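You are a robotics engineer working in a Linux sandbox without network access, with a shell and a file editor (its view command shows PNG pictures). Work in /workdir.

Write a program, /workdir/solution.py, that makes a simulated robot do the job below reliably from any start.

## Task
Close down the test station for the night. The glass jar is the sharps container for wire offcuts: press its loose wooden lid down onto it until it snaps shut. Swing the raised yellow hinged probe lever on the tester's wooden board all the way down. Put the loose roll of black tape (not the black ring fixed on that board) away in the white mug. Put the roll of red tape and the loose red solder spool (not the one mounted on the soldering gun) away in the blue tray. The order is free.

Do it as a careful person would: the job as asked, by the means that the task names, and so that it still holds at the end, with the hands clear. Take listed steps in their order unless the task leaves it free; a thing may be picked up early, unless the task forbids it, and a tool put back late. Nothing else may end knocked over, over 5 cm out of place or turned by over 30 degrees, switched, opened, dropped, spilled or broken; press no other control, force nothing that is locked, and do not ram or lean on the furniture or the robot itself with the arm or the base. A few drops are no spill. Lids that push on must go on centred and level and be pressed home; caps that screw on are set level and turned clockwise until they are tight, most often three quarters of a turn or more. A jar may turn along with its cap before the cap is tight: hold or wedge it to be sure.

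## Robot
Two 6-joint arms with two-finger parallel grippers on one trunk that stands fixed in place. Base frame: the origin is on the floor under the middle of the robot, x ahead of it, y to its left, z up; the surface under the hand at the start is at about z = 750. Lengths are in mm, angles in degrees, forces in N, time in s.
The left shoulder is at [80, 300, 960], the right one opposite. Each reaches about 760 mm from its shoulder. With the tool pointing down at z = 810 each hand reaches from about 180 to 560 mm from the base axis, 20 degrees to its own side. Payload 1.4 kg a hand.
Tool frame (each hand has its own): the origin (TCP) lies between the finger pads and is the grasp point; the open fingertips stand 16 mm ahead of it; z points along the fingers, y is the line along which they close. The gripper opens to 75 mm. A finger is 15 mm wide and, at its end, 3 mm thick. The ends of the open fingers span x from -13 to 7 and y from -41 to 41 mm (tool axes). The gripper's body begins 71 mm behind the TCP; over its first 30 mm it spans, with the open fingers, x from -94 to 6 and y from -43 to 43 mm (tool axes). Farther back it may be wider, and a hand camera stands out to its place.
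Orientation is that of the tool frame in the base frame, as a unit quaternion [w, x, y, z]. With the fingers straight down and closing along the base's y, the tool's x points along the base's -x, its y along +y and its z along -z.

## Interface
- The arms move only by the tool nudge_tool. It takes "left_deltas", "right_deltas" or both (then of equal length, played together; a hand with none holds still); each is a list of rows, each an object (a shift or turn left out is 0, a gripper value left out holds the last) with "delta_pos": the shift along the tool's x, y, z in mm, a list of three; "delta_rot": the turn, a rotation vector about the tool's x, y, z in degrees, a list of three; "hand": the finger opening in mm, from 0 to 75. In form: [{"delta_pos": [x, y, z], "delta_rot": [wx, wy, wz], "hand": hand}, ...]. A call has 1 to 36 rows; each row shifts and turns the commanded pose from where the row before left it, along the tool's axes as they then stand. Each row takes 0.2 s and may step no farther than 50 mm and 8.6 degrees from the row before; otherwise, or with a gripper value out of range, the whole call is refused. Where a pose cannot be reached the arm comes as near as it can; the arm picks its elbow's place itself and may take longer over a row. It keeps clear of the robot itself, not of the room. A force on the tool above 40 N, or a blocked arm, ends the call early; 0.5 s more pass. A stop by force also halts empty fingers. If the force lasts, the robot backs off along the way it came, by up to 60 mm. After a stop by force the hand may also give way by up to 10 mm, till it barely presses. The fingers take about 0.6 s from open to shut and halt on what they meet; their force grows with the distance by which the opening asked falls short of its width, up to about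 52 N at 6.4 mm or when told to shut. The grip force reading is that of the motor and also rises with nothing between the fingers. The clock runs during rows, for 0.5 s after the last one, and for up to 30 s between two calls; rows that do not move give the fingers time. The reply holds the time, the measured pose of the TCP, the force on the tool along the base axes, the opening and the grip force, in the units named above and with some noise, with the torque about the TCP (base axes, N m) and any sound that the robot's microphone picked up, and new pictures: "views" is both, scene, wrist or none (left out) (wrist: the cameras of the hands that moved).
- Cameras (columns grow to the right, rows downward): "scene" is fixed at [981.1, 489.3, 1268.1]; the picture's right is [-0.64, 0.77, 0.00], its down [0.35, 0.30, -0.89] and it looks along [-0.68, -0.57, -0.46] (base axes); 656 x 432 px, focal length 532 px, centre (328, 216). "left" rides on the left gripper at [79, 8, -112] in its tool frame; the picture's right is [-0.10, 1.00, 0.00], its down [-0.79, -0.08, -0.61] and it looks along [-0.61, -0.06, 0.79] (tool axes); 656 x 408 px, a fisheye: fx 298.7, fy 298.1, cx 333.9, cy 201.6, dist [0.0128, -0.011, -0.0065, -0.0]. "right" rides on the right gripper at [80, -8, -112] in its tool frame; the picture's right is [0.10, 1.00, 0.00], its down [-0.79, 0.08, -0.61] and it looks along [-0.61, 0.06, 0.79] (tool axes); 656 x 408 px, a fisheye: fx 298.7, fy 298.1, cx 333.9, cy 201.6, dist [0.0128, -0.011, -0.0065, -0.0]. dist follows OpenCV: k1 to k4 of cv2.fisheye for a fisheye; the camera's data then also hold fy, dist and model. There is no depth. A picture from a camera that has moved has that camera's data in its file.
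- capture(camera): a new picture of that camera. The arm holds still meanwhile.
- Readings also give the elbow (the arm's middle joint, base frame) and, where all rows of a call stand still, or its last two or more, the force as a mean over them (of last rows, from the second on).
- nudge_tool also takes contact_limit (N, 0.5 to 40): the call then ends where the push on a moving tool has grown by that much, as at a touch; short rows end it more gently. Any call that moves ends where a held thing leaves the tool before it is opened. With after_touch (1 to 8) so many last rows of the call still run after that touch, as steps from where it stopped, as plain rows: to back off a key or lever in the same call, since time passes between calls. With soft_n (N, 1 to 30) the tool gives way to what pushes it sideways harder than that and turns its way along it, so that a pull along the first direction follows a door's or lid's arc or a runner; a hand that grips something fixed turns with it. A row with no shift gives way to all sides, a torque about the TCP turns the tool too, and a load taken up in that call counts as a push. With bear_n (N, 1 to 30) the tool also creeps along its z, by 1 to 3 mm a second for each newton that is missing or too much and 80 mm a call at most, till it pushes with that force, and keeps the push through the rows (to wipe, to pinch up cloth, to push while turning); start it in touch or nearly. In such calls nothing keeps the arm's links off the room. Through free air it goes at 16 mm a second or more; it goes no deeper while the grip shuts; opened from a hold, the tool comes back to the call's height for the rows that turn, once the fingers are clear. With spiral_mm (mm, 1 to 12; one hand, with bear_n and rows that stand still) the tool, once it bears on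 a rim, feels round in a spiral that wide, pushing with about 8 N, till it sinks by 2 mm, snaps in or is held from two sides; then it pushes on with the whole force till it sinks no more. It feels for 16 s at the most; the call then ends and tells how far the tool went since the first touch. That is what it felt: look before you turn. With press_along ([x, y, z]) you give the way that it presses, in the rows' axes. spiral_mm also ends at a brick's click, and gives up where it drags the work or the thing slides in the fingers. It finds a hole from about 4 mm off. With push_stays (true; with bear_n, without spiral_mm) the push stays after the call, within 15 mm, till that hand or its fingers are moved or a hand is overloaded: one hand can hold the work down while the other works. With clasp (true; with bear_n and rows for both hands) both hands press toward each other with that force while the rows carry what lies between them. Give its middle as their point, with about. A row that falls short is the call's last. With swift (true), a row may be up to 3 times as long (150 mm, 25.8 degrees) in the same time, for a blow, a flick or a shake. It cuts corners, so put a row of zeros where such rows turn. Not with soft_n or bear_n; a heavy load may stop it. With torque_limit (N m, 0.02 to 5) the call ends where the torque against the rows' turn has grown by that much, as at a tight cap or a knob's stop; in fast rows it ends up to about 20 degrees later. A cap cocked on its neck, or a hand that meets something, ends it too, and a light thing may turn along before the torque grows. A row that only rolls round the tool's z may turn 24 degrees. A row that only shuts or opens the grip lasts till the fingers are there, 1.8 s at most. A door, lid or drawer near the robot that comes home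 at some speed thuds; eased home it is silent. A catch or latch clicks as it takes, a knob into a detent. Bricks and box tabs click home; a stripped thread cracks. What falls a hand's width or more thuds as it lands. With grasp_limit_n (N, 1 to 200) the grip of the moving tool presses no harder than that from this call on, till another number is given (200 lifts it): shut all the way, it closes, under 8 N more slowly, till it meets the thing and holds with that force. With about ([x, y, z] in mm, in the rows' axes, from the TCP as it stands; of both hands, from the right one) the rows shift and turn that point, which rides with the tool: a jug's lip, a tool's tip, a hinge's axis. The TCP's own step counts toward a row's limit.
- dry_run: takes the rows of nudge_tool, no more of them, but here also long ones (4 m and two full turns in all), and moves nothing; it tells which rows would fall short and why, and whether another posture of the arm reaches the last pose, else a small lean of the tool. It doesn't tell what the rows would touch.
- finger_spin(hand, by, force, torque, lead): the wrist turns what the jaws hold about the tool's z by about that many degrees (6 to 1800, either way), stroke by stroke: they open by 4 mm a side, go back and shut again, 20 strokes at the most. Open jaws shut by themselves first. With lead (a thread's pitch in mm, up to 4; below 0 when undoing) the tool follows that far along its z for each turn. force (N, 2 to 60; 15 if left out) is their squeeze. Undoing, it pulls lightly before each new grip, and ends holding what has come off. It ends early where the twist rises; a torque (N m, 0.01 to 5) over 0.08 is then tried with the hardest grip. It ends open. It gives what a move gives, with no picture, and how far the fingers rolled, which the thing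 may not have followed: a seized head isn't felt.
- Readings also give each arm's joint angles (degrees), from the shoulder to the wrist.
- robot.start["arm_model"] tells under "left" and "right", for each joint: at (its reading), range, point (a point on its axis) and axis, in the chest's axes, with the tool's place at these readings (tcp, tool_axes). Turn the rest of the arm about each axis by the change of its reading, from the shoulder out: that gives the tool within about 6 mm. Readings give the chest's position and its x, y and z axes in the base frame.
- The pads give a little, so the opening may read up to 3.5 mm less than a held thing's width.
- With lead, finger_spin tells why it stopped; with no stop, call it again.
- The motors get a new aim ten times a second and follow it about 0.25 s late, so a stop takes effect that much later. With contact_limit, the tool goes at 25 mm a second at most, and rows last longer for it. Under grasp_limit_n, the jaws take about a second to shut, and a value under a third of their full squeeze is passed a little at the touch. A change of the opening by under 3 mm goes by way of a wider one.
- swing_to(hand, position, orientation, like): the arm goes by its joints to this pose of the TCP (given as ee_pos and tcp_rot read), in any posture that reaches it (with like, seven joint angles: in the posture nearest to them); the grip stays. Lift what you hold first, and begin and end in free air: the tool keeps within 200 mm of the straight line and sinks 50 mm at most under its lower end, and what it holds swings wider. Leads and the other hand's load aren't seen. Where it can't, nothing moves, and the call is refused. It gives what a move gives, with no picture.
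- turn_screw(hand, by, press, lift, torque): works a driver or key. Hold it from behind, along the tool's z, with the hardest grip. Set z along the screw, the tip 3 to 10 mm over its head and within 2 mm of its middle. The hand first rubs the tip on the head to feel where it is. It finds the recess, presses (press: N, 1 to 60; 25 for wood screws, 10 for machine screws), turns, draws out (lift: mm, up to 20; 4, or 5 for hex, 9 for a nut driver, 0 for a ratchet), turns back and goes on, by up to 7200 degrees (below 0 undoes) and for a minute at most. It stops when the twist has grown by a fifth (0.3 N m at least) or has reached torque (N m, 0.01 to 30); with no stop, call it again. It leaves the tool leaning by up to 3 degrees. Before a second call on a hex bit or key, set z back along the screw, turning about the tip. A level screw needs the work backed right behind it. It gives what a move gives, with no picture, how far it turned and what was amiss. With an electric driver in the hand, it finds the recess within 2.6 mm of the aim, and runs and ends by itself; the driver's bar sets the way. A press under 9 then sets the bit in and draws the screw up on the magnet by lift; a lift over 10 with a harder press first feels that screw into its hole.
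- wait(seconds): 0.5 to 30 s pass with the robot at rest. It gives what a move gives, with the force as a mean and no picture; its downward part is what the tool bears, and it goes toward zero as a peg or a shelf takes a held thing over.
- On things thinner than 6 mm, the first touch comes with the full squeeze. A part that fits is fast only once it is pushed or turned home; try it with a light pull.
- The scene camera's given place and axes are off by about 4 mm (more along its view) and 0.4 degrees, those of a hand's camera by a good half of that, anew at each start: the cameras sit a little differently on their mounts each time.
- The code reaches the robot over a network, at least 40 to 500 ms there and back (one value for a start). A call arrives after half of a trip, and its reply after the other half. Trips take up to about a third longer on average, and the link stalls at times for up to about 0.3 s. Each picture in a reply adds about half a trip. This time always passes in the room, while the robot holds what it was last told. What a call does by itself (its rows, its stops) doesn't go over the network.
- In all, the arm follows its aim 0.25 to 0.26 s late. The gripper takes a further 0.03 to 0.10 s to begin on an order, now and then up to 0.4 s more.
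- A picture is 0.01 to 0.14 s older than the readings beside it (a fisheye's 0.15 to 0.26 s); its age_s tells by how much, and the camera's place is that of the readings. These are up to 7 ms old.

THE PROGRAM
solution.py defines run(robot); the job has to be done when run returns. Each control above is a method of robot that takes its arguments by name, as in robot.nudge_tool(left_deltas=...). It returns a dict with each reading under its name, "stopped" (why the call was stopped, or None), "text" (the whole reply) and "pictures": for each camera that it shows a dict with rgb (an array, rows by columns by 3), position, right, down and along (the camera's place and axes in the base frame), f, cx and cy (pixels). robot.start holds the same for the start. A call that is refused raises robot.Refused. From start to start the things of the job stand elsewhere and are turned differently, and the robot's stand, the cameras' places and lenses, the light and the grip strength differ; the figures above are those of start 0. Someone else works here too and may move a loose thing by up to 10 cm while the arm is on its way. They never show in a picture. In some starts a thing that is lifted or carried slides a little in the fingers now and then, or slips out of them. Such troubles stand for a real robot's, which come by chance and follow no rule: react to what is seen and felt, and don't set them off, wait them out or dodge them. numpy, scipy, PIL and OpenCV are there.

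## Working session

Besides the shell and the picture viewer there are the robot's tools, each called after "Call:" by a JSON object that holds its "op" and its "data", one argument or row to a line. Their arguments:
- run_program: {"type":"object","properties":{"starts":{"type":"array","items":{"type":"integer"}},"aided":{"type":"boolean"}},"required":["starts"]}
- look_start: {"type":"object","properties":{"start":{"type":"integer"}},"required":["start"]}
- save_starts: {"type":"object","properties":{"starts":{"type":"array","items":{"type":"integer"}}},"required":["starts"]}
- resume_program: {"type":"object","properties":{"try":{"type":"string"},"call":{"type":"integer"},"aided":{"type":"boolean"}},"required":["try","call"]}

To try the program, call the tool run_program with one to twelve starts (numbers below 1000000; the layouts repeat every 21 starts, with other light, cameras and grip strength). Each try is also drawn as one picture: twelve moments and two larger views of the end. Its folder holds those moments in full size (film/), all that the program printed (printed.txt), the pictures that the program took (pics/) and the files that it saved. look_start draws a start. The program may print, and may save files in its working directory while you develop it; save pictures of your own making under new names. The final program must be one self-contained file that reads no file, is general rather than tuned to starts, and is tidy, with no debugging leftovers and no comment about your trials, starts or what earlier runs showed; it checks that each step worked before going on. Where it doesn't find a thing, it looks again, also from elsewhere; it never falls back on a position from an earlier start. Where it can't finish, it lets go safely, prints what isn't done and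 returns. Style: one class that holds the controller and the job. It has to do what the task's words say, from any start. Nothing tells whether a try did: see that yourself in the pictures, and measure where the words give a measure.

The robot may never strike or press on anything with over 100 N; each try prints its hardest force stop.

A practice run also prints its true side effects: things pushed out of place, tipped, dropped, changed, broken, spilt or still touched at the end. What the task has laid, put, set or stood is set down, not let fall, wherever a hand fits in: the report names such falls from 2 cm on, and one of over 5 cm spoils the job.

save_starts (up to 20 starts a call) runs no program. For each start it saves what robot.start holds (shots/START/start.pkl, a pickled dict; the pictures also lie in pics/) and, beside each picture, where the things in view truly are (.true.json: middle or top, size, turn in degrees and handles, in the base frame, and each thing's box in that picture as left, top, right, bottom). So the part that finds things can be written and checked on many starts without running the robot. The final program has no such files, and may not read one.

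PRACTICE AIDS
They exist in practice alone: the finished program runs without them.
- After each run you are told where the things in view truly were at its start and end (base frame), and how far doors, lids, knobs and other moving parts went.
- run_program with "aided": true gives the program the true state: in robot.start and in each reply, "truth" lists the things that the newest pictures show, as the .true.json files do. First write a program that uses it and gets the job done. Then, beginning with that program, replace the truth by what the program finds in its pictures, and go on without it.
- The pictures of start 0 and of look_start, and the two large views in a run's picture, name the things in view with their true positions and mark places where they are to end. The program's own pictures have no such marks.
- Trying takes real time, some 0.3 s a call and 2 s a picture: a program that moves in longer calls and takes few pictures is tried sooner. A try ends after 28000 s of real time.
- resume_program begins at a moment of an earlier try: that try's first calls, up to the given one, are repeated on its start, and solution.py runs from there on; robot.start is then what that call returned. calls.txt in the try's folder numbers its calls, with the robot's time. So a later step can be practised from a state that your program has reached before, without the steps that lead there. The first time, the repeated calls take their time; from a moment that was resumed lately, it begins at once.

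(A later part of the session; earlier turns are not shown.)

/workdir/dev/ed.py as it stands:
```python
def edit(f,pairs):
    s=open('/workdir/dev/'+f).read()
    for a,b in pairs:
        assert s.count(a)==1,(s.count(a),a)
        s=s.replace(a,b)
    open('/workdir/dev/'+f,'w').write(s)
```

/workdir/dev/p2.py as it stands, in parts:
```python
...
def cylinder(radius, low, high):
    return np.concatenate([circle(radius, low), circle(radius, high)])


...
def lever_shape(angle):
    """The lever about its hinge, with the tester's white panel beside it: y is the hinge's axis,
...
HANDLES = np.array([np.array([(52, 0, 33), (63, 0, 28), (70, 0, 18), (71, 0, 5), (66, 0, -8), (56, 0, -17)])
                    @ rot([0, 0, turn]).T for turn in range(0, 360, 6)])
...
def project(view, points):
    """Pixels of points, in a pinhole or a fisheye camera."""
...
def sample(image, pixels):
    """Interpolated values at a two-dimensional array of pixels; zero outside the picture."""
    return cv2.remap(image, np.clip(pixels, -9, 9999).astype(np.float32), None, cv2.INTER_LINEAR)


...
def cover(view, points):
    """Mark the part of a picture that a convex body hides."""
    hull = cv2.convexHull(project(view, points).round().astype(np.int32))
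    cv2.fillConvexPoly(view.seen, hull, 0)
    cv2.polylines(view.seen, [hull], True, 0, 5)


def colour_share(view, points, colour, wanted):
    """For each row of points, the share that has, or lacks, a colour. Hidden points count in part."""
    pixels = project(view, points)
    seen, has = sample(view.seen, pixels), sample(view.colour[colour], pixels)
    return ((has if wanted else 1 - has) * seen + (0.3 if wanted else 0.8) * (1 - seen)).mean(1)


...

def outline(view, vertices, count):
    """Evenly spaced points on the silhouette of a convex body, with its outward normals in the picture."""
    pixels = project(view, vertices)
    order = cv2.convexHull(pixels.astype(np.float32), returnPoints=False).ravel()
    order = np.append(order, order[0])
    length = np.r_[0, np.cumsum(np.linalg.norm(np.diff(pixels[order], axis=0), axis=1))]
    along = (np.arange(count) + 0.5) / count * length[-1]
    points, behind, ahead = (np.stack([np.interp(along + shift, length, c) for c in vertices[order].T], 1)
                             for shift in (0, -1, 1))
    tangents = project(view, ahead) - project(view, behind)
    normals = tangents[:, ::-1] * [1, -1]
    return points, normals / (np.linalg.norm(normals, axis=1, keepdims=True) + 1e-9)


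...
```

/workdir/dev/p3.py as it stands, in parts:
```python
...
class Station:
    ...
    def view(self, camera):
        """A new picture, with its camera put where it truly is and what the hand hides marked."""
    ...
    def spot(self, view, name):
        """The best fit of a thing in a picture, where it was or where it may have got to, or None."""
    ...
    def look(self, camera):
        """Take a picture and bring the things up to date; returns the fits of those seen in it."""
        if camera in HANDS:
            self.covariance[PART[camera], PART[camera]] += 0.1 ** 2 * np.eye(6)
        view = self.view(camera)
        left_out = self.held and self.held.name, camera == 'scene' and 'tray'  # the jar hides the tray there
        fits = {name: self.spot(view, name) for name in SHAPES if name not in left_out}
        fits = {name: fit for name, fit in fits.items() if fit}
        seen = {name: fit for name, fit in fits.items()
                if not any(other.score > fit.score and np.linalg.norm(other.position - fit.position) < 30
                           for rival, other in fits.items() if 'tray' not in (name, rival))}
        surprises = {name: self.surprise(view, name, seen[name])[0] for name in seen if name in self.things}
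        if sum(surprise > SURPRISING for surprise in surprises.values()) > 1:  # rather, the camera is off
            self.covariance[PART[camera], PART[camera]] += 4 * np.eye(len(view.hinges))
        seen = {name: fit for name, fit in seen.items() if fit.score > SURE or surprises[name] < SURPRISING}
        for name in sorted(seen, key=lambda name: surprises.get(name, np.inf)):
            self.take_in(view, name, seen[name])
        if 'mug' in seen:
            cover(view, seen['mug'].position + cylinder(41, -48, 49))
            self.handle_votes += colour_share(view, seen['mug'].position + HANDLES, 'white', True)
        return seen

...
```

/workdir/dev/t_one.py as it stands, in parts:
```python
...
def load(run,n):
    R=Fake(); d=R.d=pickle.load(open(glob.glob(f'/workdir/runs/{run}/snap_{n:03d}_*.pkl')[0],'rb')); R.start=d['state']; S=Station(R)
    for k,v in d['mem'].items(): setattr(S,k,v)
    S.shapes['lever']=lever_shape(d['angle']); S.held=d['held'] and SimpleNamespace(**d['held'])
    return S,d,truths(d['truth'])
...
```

```bash
cd /workdir/dev; cat t_handle.py; cat t_one.py; cat t_plan.py; ls ../runs
```

```text
from t_one import *
for run in sorted(glob.glob('/workdir/runs/01[79]_start*'))[int(sys.argv[1])::2]:
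    votes=np.zeros(60); hs=[]; yaw=None
    for n in range(3,len(glob.glob(run+'/snap*'))-5):
        S,d,T=load(run.split('/')[-1],n); yaw=next((t['yaw'] for t in d['truth'] if t['name']=='mug'),yaw)
        if 'mug' not in S.things or yaw is None: continue
        v=S.view(d['cam']); f=S.track(v,'mug',SHAPES['mug'])
        if f.score>LIKELY:
            cover(v,f.position+cylinder(41,-48,49)); votes+=colour_share(v,f.position+HANDLES,'white',True); hs.append(int((votes.argmax()*6-yaw+180)%360-180))
    print(run[-11:],yaw,hs[::2],flush=True)
from replay import *
def load(run,n):
    R=Fake(); d=R.d=pickle.load(open(glob.glob(f'/workdir/runs/{run}/snap_{n:03d}_*.pkl')[0],'rb')); R.start=d['state']; S=Station(R)
    for k,v in d['mem'].items(): setattr(S,k,v)
    S.shapes['lever']=lever_shape(d['angle']); S.held=d['held'] and SimpleNamespace(**d['held'])
    return S,d,truths(d['truth'])
if __name__=='__main__':
  for run,n,name in (('019_start44',12,'tray'),('019_start44',13,'tray'),('019_start44',14,'tray'),('019_start47',3,'tray'),('019_start45',13,'tray'),('019_start45',13,'spool'),('019_start46',20,'black tape')):
    S,d,T=load(run,n); v=S.view(d['cam']); sh=SHAPES[name]; th=S.things[name]
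    f=S.track(v,name,sh); print(run,n,name,'track %.2f seen %.2f'%(f.score,f.seen),terr(name,f.position,T),end=' ')
    f=fit_shape(v,sh,th.position,th.axes,[30,30,1,0,0,4]); print('wide %.2f seen %.2f'%(f.score,f.seen),terr(name,f.position,T),end=' ')
    print([(round(f.score,2),round(float(f.seen),2),terr(name,f.position,T)) for f in find_shape(v,sh,th.position,125.,0. if d['cam']=='scene' else 5.)])
"""plan feasibility on the true layouts"""
from replay import *
import json
class Q: pass
def layout(s):
    T={}; tapes=[]
    for f in glob.glob(f'../shots/{s}/**/*.true.json',recursive=True):
        L=json.load(open(f)); L=L if isinstance(L,list) else L['things']; t=truths(L); tapes+=t.pop('tapes',[]); T.update(t)
        for x in L:
            if x['name']=='blue tray': T['ty']=x['yaw']
            if x['name']=='probe lever': T['ly']=bearing(np.array(x['axis']))+90
    tapes=np.unique(np.array(tapes),axis=0); i=np.linalg.norm(tapes-T['tray'],axis=1).argmin(); T['red tape']=tapes[i]; T['black tape']=tapes[1-i]
    if 'jar' in T: T['lid']=T['jar']+[0,0,47]
    q=Q(); q.start=pickle.load(open(f'../shots/{s}/start.pkl','rb')); S=Station(q)
    for k in SHAPES: S.place(k,T[k],rot([0,0,{'tray':T['ty']+90,'lever':T['ly']}.get(k,0)]),(1,1,1))
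    S.shapes['lever']=lever_shape(0); S.done={'lid','lever'}; return S
def plan_all(S):
    out=[]
    for name,into in (('red tape','tray'),('spool','tray'),('black tape','mug')):
        try:
            h,t,ax=S.plan_pick(name,into); c=S.things[name].position; p=S.grasp_position(name,c,ax)
            o=f"{name[:3]} {h[0]} t{t} a{(bearing(-ax[:,0])-bearing(c-SHOULDER[h])):.0f} c{clearance(p+hand_points(75)@ax.T,S.posts([name])):.0f}"
            if into=='tray':
                cost,centre,ax=min(S.tray_places(name,h,t),key=lambda w:w[0]+0.05*distance(w[1],p)); tr=S.things['tray']
                o+=f" ->{((centre-tr.position)@tr.axes)[:2]} c{clearance(S.grasp_position(name,centre,ax)+hand_points(2*SHAPES[name].radius+10)@ax.T,S.posts([name])):.0f}"; S.place(name,centre,np.eye(3),(1,1,1)); S.done.add(name)
            else:
                m=S.things['mug'].position+47.5*UP; _,ax=S.stance([h],bearing(m-SHOULDER[h]),m+36*UP,np.array([1,0,11.]),range(t,60,2)); o+=f' ->t{180-slope(ax[:,2]):.0f}'
        except RuntimeError as e: o=f'!!{name} {e}'
        out.append(o)
    return out
if __name__=='__main__':
    for s in range(int(sys.argv[1]),21,2): print(s,' | '.join(plan_all(layout(s))),flush=True)
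003_start10
004_start1
004_start14
005_start1
006_start1
007_start1
008_start1
009_start1
010_start1
011_start1
014_start7
015_start21
015_start23
015_start24
015_start27
015_start30
015_start33
015_start36
015_start40
016_start21
017_start21
017_start24
017_start27
017_start30
018_start24
019_start43
019_start44
019_start45
019_start46
019_start47
019_start49
019_start50
019_start52
020_start49
020_start52
```

```bash
cd /workdir/dev; cat > t_handle2.py <<'E'
from t_one import *
out={}
for run in sorted(glob.glob('/workdir/runs/01[79]_start*'))[int(sys.argv[1])::2]:
    rec=[]; yaw=None
    for n in range(1,len(glob.glob(run+'/snap*'))-3):
        S,d,T=load(run.split('/')[-1],n); yaw=next((t['yaw'] for t in d['truth'] if t['name']=='mug'),yaw)
        if yaw is None: continue
        v=S.view(d['cam']); f=S.spot(v,'mug')
        if f:
            cover(v,f.position+cylinder(41,-48,49)); px=project(v,f.position+HANDLES)
            rec.append((n,d['cam'],d['tag'],yaw,sample(v.seen,px),sample(v.colour['white'],px),np.linalg.norm(f.position-v.position)))
    out[run[-11:]]=rec
pickle.dump(out,open(f'h{sys.argv[1]}.pkl','wb'))
E
export OMP_NUM_THREADS=1; time (python3 t_handle2.py 0 & python3 t_handle2.py 1; wait)
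cat > t_handle3.py <<'E'
import pickle,numpy as np
D={**pickle.load(open('h0.pkl','rb')),**pickle.load(open('h1.pkl','rb'))}
for run,rec in sorted(D.items()):
    absent=np.zeros(60); print(run,'yaw',rec[0][3]%360)
    last=None
    for n,cam,tag,yaw,seen,has,dist in rec:
        absent+=((1-has)*seen).mean(1)
        if tag!=last and tag in('red tape','spool','black tape'):
            rel=np.roll(absent-absent.min(),30-int(round(yaw%360/6)))
            print('  %2d %-10s'%(n,tag),''.join(str(min(9,int(x*4))) for x in rel[:30])+'|'+''.join(str(min(9,int(x*4))) for x in rel[30:]))
        last=tag
E
python3 t_handle3.py
```

```text
017_start21 yaw 146.0
  16 red tape   999510000022355778899999999996|547994001211013499999999999999
  18 spool      999510000045699999999999999997|659994014554457999999999999999
  22 black tape 999510001269999999999999999997|659995337987999999999999999999
017_start24 yaw 11.0
  14 red tape   999754432243699999999999999993|002200111113445699999999999999
  18 spool      999754432599999999999999999993|002200111169999999999999999999
  22 black tape 999943312599999999999999999993|001211122179999999999999999999
  29 red tape   999999999999999999999999999993|004899999999999999999999999999
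017_start27 yaw 43.0
  14 red tape   877899999999999999999954000032|002788999999999999999992003568
  19 spool      999999999999999999999954111274|007999999999999999999995337999
  25 black tape 999999999999999999999966457795|009999999999999999999999999999
017_start30 yaw 73.0
  14 red tape   999999999999999853333344432321|004899999999999999645533211239
  18 spool      999999999999999853333344443663|006999999999999999645533233359
  22 black tape 999999999999999853335668775995|108999999999999999756633368999
019_start43 yaw 151.0
  14 red tape   997420000122344444768877667981|029961012233444799999999999999
  15 spool      997420000122545666989999999981|029961012233444799999999999999
  19 black tape 997433233566989999999999999993|029961012236899999999999999999
019_start44 yaw 272.0
  11 red tape   888998878777878500222333459997|249999999998200000001024456677
  19 spool      999999999999998500223334999999|999999999999200000001037899999
  23 black tape 999999999999999501222367999999|999999999998101223334469999999
019_start45 yaw 11.0
  12 red tape   999987553332469999999999999994|006654322223222279999999999999
  16 spool      999987553332799999999999999996|006654322223223499999999999999
  22 black tape 999998554689999999999999999996|008998655445566899999999999999
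019_start46 yaw 226.0
  11 red tape   899999999999999999999987231110|013499999999999987664221001246
  15 spool      999999999999999999999988442220|049999999999999987664221001369
  19 black tape 999999999999999999999999774320|069999999999999976555342114699
019_start47 yaw 296.0
  15 red tape   999999999999873100122349999999|858999999943100223344545567999
  16 spool      999999999999873122466679999999|858999999943100223345889999999
  20 black tape 999999999999962011576669999999|747999999942100222468999999999
019_start49 yaw 225.0
  14 red tape   112222334678899999999982211000|133999999999999999944433220001
  15 spool      222222344789999999999982222200|144999999999999999944433220001
  19 black tape 455766655889999999999995555300|178999999999999999944666643223
019_start50 yaw 251.0
  14 red tape   446789999999999999700122334541|359999999999999953220000011132
  15 spool      447899999999999999702346667641|369999999999999953220000122232
  19 black tape 999999999999999999702457899952|479999999999999842332223445588
019_start52 yaw 116.0
  17 red tape   999999999840000122344445678999|659999999999212233445699999999
  19 spool      999999999630011344566789999998|548999999999434556689999999999
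  26 black tape 999999999730256899999999999996|438999999999435579999999999999
real	0m25.541s
user	0m44.826s
sys	0m0.961s
```

```bash
cd /workdir/dev; sed -i "s|sample(v.colour\['white'\],px),np.linalg.norm(f.position-v.position))|sample(v.colour['white'],px),sample(v.colour['white'],project(v,f.position+HANDLES*[1.3,1.3,1.5])))|" t_handle2.py
export OMP_NUM_THREADS=1; (python3 t_handle2.py 0 & python3 t_handle2.py 1; wait)
cat > t_handle3.py <<'E'
import pickle,numpy as np
D={**pickle.load(open('h0.pkl','rb')),**pickle.load(open('h1.pkl','rb'))}
for run,rec in sorted(D.items()):
    votes=np.zeros(60); print(run,'yaw',rec[0][3]%360)
    last=None
    for n,cam,tag,yaw,seen,has,out in rec:
        votes+=((has*(1-out)-0.3*(1-has))*seen).mean(1)
        if tag!=last and tag in('red tape','black tape'):
            rel=np.roll(votes.max()-votes,30-int(round(yaw%360/6)))
            print('  %2d %-10s %.1f'%(n,tag,votes.max()),''.join(str(min(9,int(x*4))) for x in rel[:30])+'|'+''.join(str(min(9,int(x*4))) for x in rel[30:]))
        last=tag
E
python3 t_handle3.py
```

```text
017_start21 yaw 146.0
  16 red tape   2.8 999999999999999999999999999996|501798999999999999999999999999
  22 black tape 3.1 999999999999999999999999999993|303899999999999999999999999999
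017_start24 yaw 11.0
  14 red tape   2.8 999999999999999999999999999990|029999999999999999999999999999
  22 black tape 3.0 999999999999999999999999999990|029999999999999999999999999999
  29 red tape   3.6 999999999999999999999999999990|039999999999999999999999999999
017_start27 yaw 43.0
  14 red tape   1.4 877689999999999999999776555543|001666777999999999999986556777
  25 black tape 6.9 999999999999999999999999999999|408999999999999999999999999999
017_start30 yaw 73.0
  14 red tape   1.4 999999999999999556666667766653|101455656678899999777766654569
  22 black tape 4.6 999999999999999999999999999998|205999999999999999999999999999
019_start43 yaw 151.0
  14 red tape   4.4 999999999999999999999999999993|049999999999999999999999999999
  19 black tape 4.4 999999999999999999999999999993|049999999999999999999999999999
019_start44 yaw 272.0
  11 red tape   7.2 999999999999999999999999999996|029999999999999999999999999999
  23 black tape 8.9 999999999999999999999999999999|019999999999999999999999999999
019_start45 yaw 11.0
  12 red tape   3.7 999999999999999999999999999992|029999999999999999999999999999
  22 black tape 4.6 999999999999999999999999999993|019999999999999999999999999999
019_start46 yaw 226.0
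  11 red tape   1.4 677888998999587878899887554442|013478899999999888777666556666
  19 black tape 4.3 999999999999999999999999999992|079999999999999999999999999999
019_start47 yaw 296.0
  15 red tape   4.6 999999999999999999999999999999|304999999999999999999999999999
  20 black tape 4.8 999999999999999999999999999999|304999999999999999999999999999
019_start49 yaw 225.0
  14 red tape   1.9 788888888999999999999998766546|666799999999999765107888887767
  19 black tape 2.6 999999999999999999999999998510|056999999999999997429999999999
019_start50 yaw 251.0
  14 red tape   3.0 999999999999999999999999999993|009999999999997999999999999999
  19 black tape 5.2 999999999999999999999999999991|019999999999999999999999999999
019_start52 yaw 116.0
  17 red tape   3.2 999999999999999999999999999983|013899899999999999999999999999
  26 black tape 5.3 999999999999999999999999999993|015999999999999999999999999999
```

```bash
cd /workdir/dev; python3 - <<'E'
from ed import edit
edit('p3.py',[("""            cover(view, seen['mug'].position + cylinder(41, -48, 49))
            self.handle_votes += colour_share(view, seen['mug'].position + HANDLES, 'white', True)
""","""            self.handle_votes += handle_evidence(view, seen['mug'].position)
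""")])
edit('p2.py',[("""def outline(view, vertices, count):""",'''def handle_evidence(view, centre):
    """For each way that a mug's handle may point: how much more than what lies beyond it is white."""
    cover(view, centre + cylinder(41, -48, 49))
    pixels, beyond = project(view, centre + HANDLES), project(view, centre + HANDLES * [1.3, 1.3, 1.5])
    white, white_beyond = sample(view.colour['white'], pixels), sample(view.colour['white'], beyond)
    return ((white * (1 - white_beyond) - 0.3 * (1 - white)) * sample(view.seen, pixels)).mean(1)


def outline(view, vertices, count):''')])
edit('t_plan.py',[("    S.shapes['lever']=lever_shape(0); S.done","    S.handle_votes[int(round(T['myaw']/6))%60]=1; S.shapes['lever']=lever_shape(0); S.done")])
E
cat replay.py | head -30; ./mk.sh hook.py; export OMP_NUM_THREADS=1; (python3 t_plan.py 0 > /tmp/a0 & python3 t_plan.py 1 > /tmp/a1; wait); cat /tmp/a0 /tmp/a1 | sort -n
```

```text
"""replay recorded pictures through the filter; compare with truth"""
import sys,pickle,glob,time,numpy as np
exec(''.join(open(f'/workdir/dev/p{i}.py').read() for i in (1,2,3)))
np.set_printoptions(precision=1,suppress=True,linewidth=190)
def truths(L,S=None):
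    T={}
    for t in L:
        n=t['name']; c=np.array(t['centre'],float)
        if n=='insulating tape': T.setdefault('tapes',[]).append(c)
        elif n=='probe lever': T['lever']=np.array(t['pivot']); T['angle']=t['now']
        elif n=='lid': T[n]=c
        elif n=='glass storage jar': T['jar']=c
        elif n=='mug': T[n]=c-19*direction(t['yaw'])+[0,0,.5]
        elif n=='blue tray': T['tray']=c
        elif n=='solder spool': T['spool']=c
    return T
def terr(name,p,T):
    c=T.get('tapes',[]) if 'tape' in name else [T[name]] if name in T else []
    return min((p-x for x in c),key=np.linalg.norm) if c else None
class Fake:
    def capture(s,camera): return {'pictures':{camera:s.d['pic']}}
def replay(files,show=True):
    R=Fake(); S=None
    for f in files:
        d=R.d=pickle.load(open(f,'rb'))
        if S is None: R.start=d['state']; S=Station(R)
        S.state=d['state']; S.held=d.get('held') and SimpleNamespace(**d['held'])
        if S.held: S.things.pop(S.held.name,None)
        T=truths(d['truth']); t=time.process_time()
        if 'angle' in T: S.shapes['lever']=lever_shape(T['angle'])Traceback (most recent call last):
  File "/workdir/dev/t_plan.py", line 32, in <module>
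    for s in range(int(sys.argv[1]),21,2): print(s,' | '.join(plan_all(layout(s))),flush=True)
                                                                       ~~~~~~^^^
  File "/workdir/dev/t_plan.py", line 16, in layout
    S.handle_votes[int(round(T['myaw']/6))%60]=1; S.shapes['lever']=lever_shape(0); S.done={'lid','lever'}; return S
                             ~^^^^^^^^
KeyError: 'myaw'
Traceback (most recent call last):
  File "/workdir/dev/t_plan.py", line 32, in <module>
    for s in range(int(sys.argv[1]),21,2): print(s,' | '.join(plan_all(layout(s))),flush=True)
                                                                       ~~~~~~^^^
  File "/workdir/dev/t_plan.py", line 16, in layout
    S.handle_votes[int(round(T['myaw']/6))%60]=1; S.shapes['lever']=lever_shape(0); S.done={'lid','lever'}; return S
                             ~^^^^^^^^
KeyError: 'myaw'
```

```bash
cd /workdir/dev; sed -i "s|elif n=='mug': T\[n\]=c-19\*direction(t\['yaw'\])+\[0,0,.5\]$|elif n=='mug': T[n]=c-19*direction(t['yaw'])+[0,0,.5]; T['myaw']=t['yaw']%360|" replay.py; export OMP_NUM_THREADS=1; (python3 t_plan.py 0 > /tmp/a0 & python3 t_plan.py 1 > /tmp/a1; wait); cat /tmp/a0 /tmp/a1 | sort -n
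```

```text
0 red r t12 a0 c32 ->[44.  0.] c18 | spo l t12 a0 c18 ->[-44.  -0.] c21 | bla l t24 a0 c24 ->t54
1 red l t18 a-15 c19 ->[44. -0.] c18 | spo l t12 a30 c22 ->[-44.   0.] c21 | bla l t18 a15 c23 ->t42
2 red r t24 a15 c13 ->[44. -0.] c17 | spo l t12 a30 c26 ->[-44.   0.] c21 | bla l t18 a-0 c24 ->t40
3 red r t36 a15 c12 ->[44.  0.] c16 | spo r t12 a0 c35 ->[-44.  -0.] c21 | bla l t12 a-0 c24 ->t12
4 red r t12 a0 c27 ->[44. -0.] c17 | spo l t24 a0 c19 ->[-44.   0.] c21 | bla l t36 a-30 c21 ->t38
5 red l t18 a0 c17 ->[-44.  -0.] c17 | spo l t24 a15 c19 ->[44. -0.] c15 | bla l t36 a-15 c22 ->t36
6 red l t36 a-15 c17 ->[44.  0.] c16 | spo l t30 a-60 c27 ->[-44.  -0.] c20 | bla l t18 a0 c25 ->t42
7 red l t12 a-75 c18 ->[44. -0.] c17 | spo l t12 a0 c21 ->[-44.   0.] c21 | bla l t36 a0 c21 ->t40
8 red l t12 a75 c23 ->[-44.  -0.] c18 | spo l t12 a0 c19 ->[44. -0.] c21 | bla l t12 a15 c18 ->t38
9 red l t48 a45 c17 ->[ 44. -13.] c13 | spo l t12 a30 c30 ->[-44.   0.] c21 | bla l t24 a-15 c24 ->t48
10 red l t30 a0 c18 ->[-44.  -0.] c17 | spo l t30 a-45 c22 ->[44.  0.] c17 | bla l t12 a-45 c20 ->t36
11 red l t36 a-15 c18 ->[44.  0.] c15 | spo l t24 a-45 c24 ->[-44.  -0.] c20 | bla l t30 a-15 c21 ->t38
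12 red l t18 a-0 c21 ->[44.  0.] c18 | spo l t24 a-60 c23 ->[-44.  -0.] c21 | bla l t36 a-15 c21 ->t40
13 red l t36 a-30 c15 ->[44. -0.] c16 | spo l t12 a-15 c18 ->[-44.   0.] c22 | bla l t36 a-0 c21 ->t36
14 red r t12 a-0 c21 ->[44.  0.] c17 | spo l t12 a15 c19 ->[-44.  -0.] c21 | bla l t12 a-30 c19 ->t38
15 red l t24 a0 c20 ->[-44.  -0.] c17 | spo l t24 a0 c42 ->[44.  0.] c19 | bla l t24 a0 c45 ->t44
16 red l t12 a75 c33 ->[44.  0.] c19 | spo l t12 a15 c28 ->[-44.  -0.] c23 | bla l t18 a0 c22 ->t44
17 red l t30 a0 c17 ->[44.  0.] c15 | spo l t18 a-45 c18 ->[-44.  -0.] c21 | bla l t24 a-0 c19 ->t50
18 red l t30 a-0 c21 ->[-44.  -0.] c18 | spo l t12 a15 c35 ->[44.  0.] c20 | bla l t12 a-30 c29 ->t42
19 red r t12 a0 c36 ->[44.  0.] c17 | spo l t12 a15 c29 ->[-44.  -0.] c21 | bla l t12 a0 c36 ->t36
20 red l t30 a-0 c19 ->[-44.  -0.] c16 | spo l t24 a30 c17 ->[44.  0.] c21 | bla l t12 a30 c34 ->t38
```

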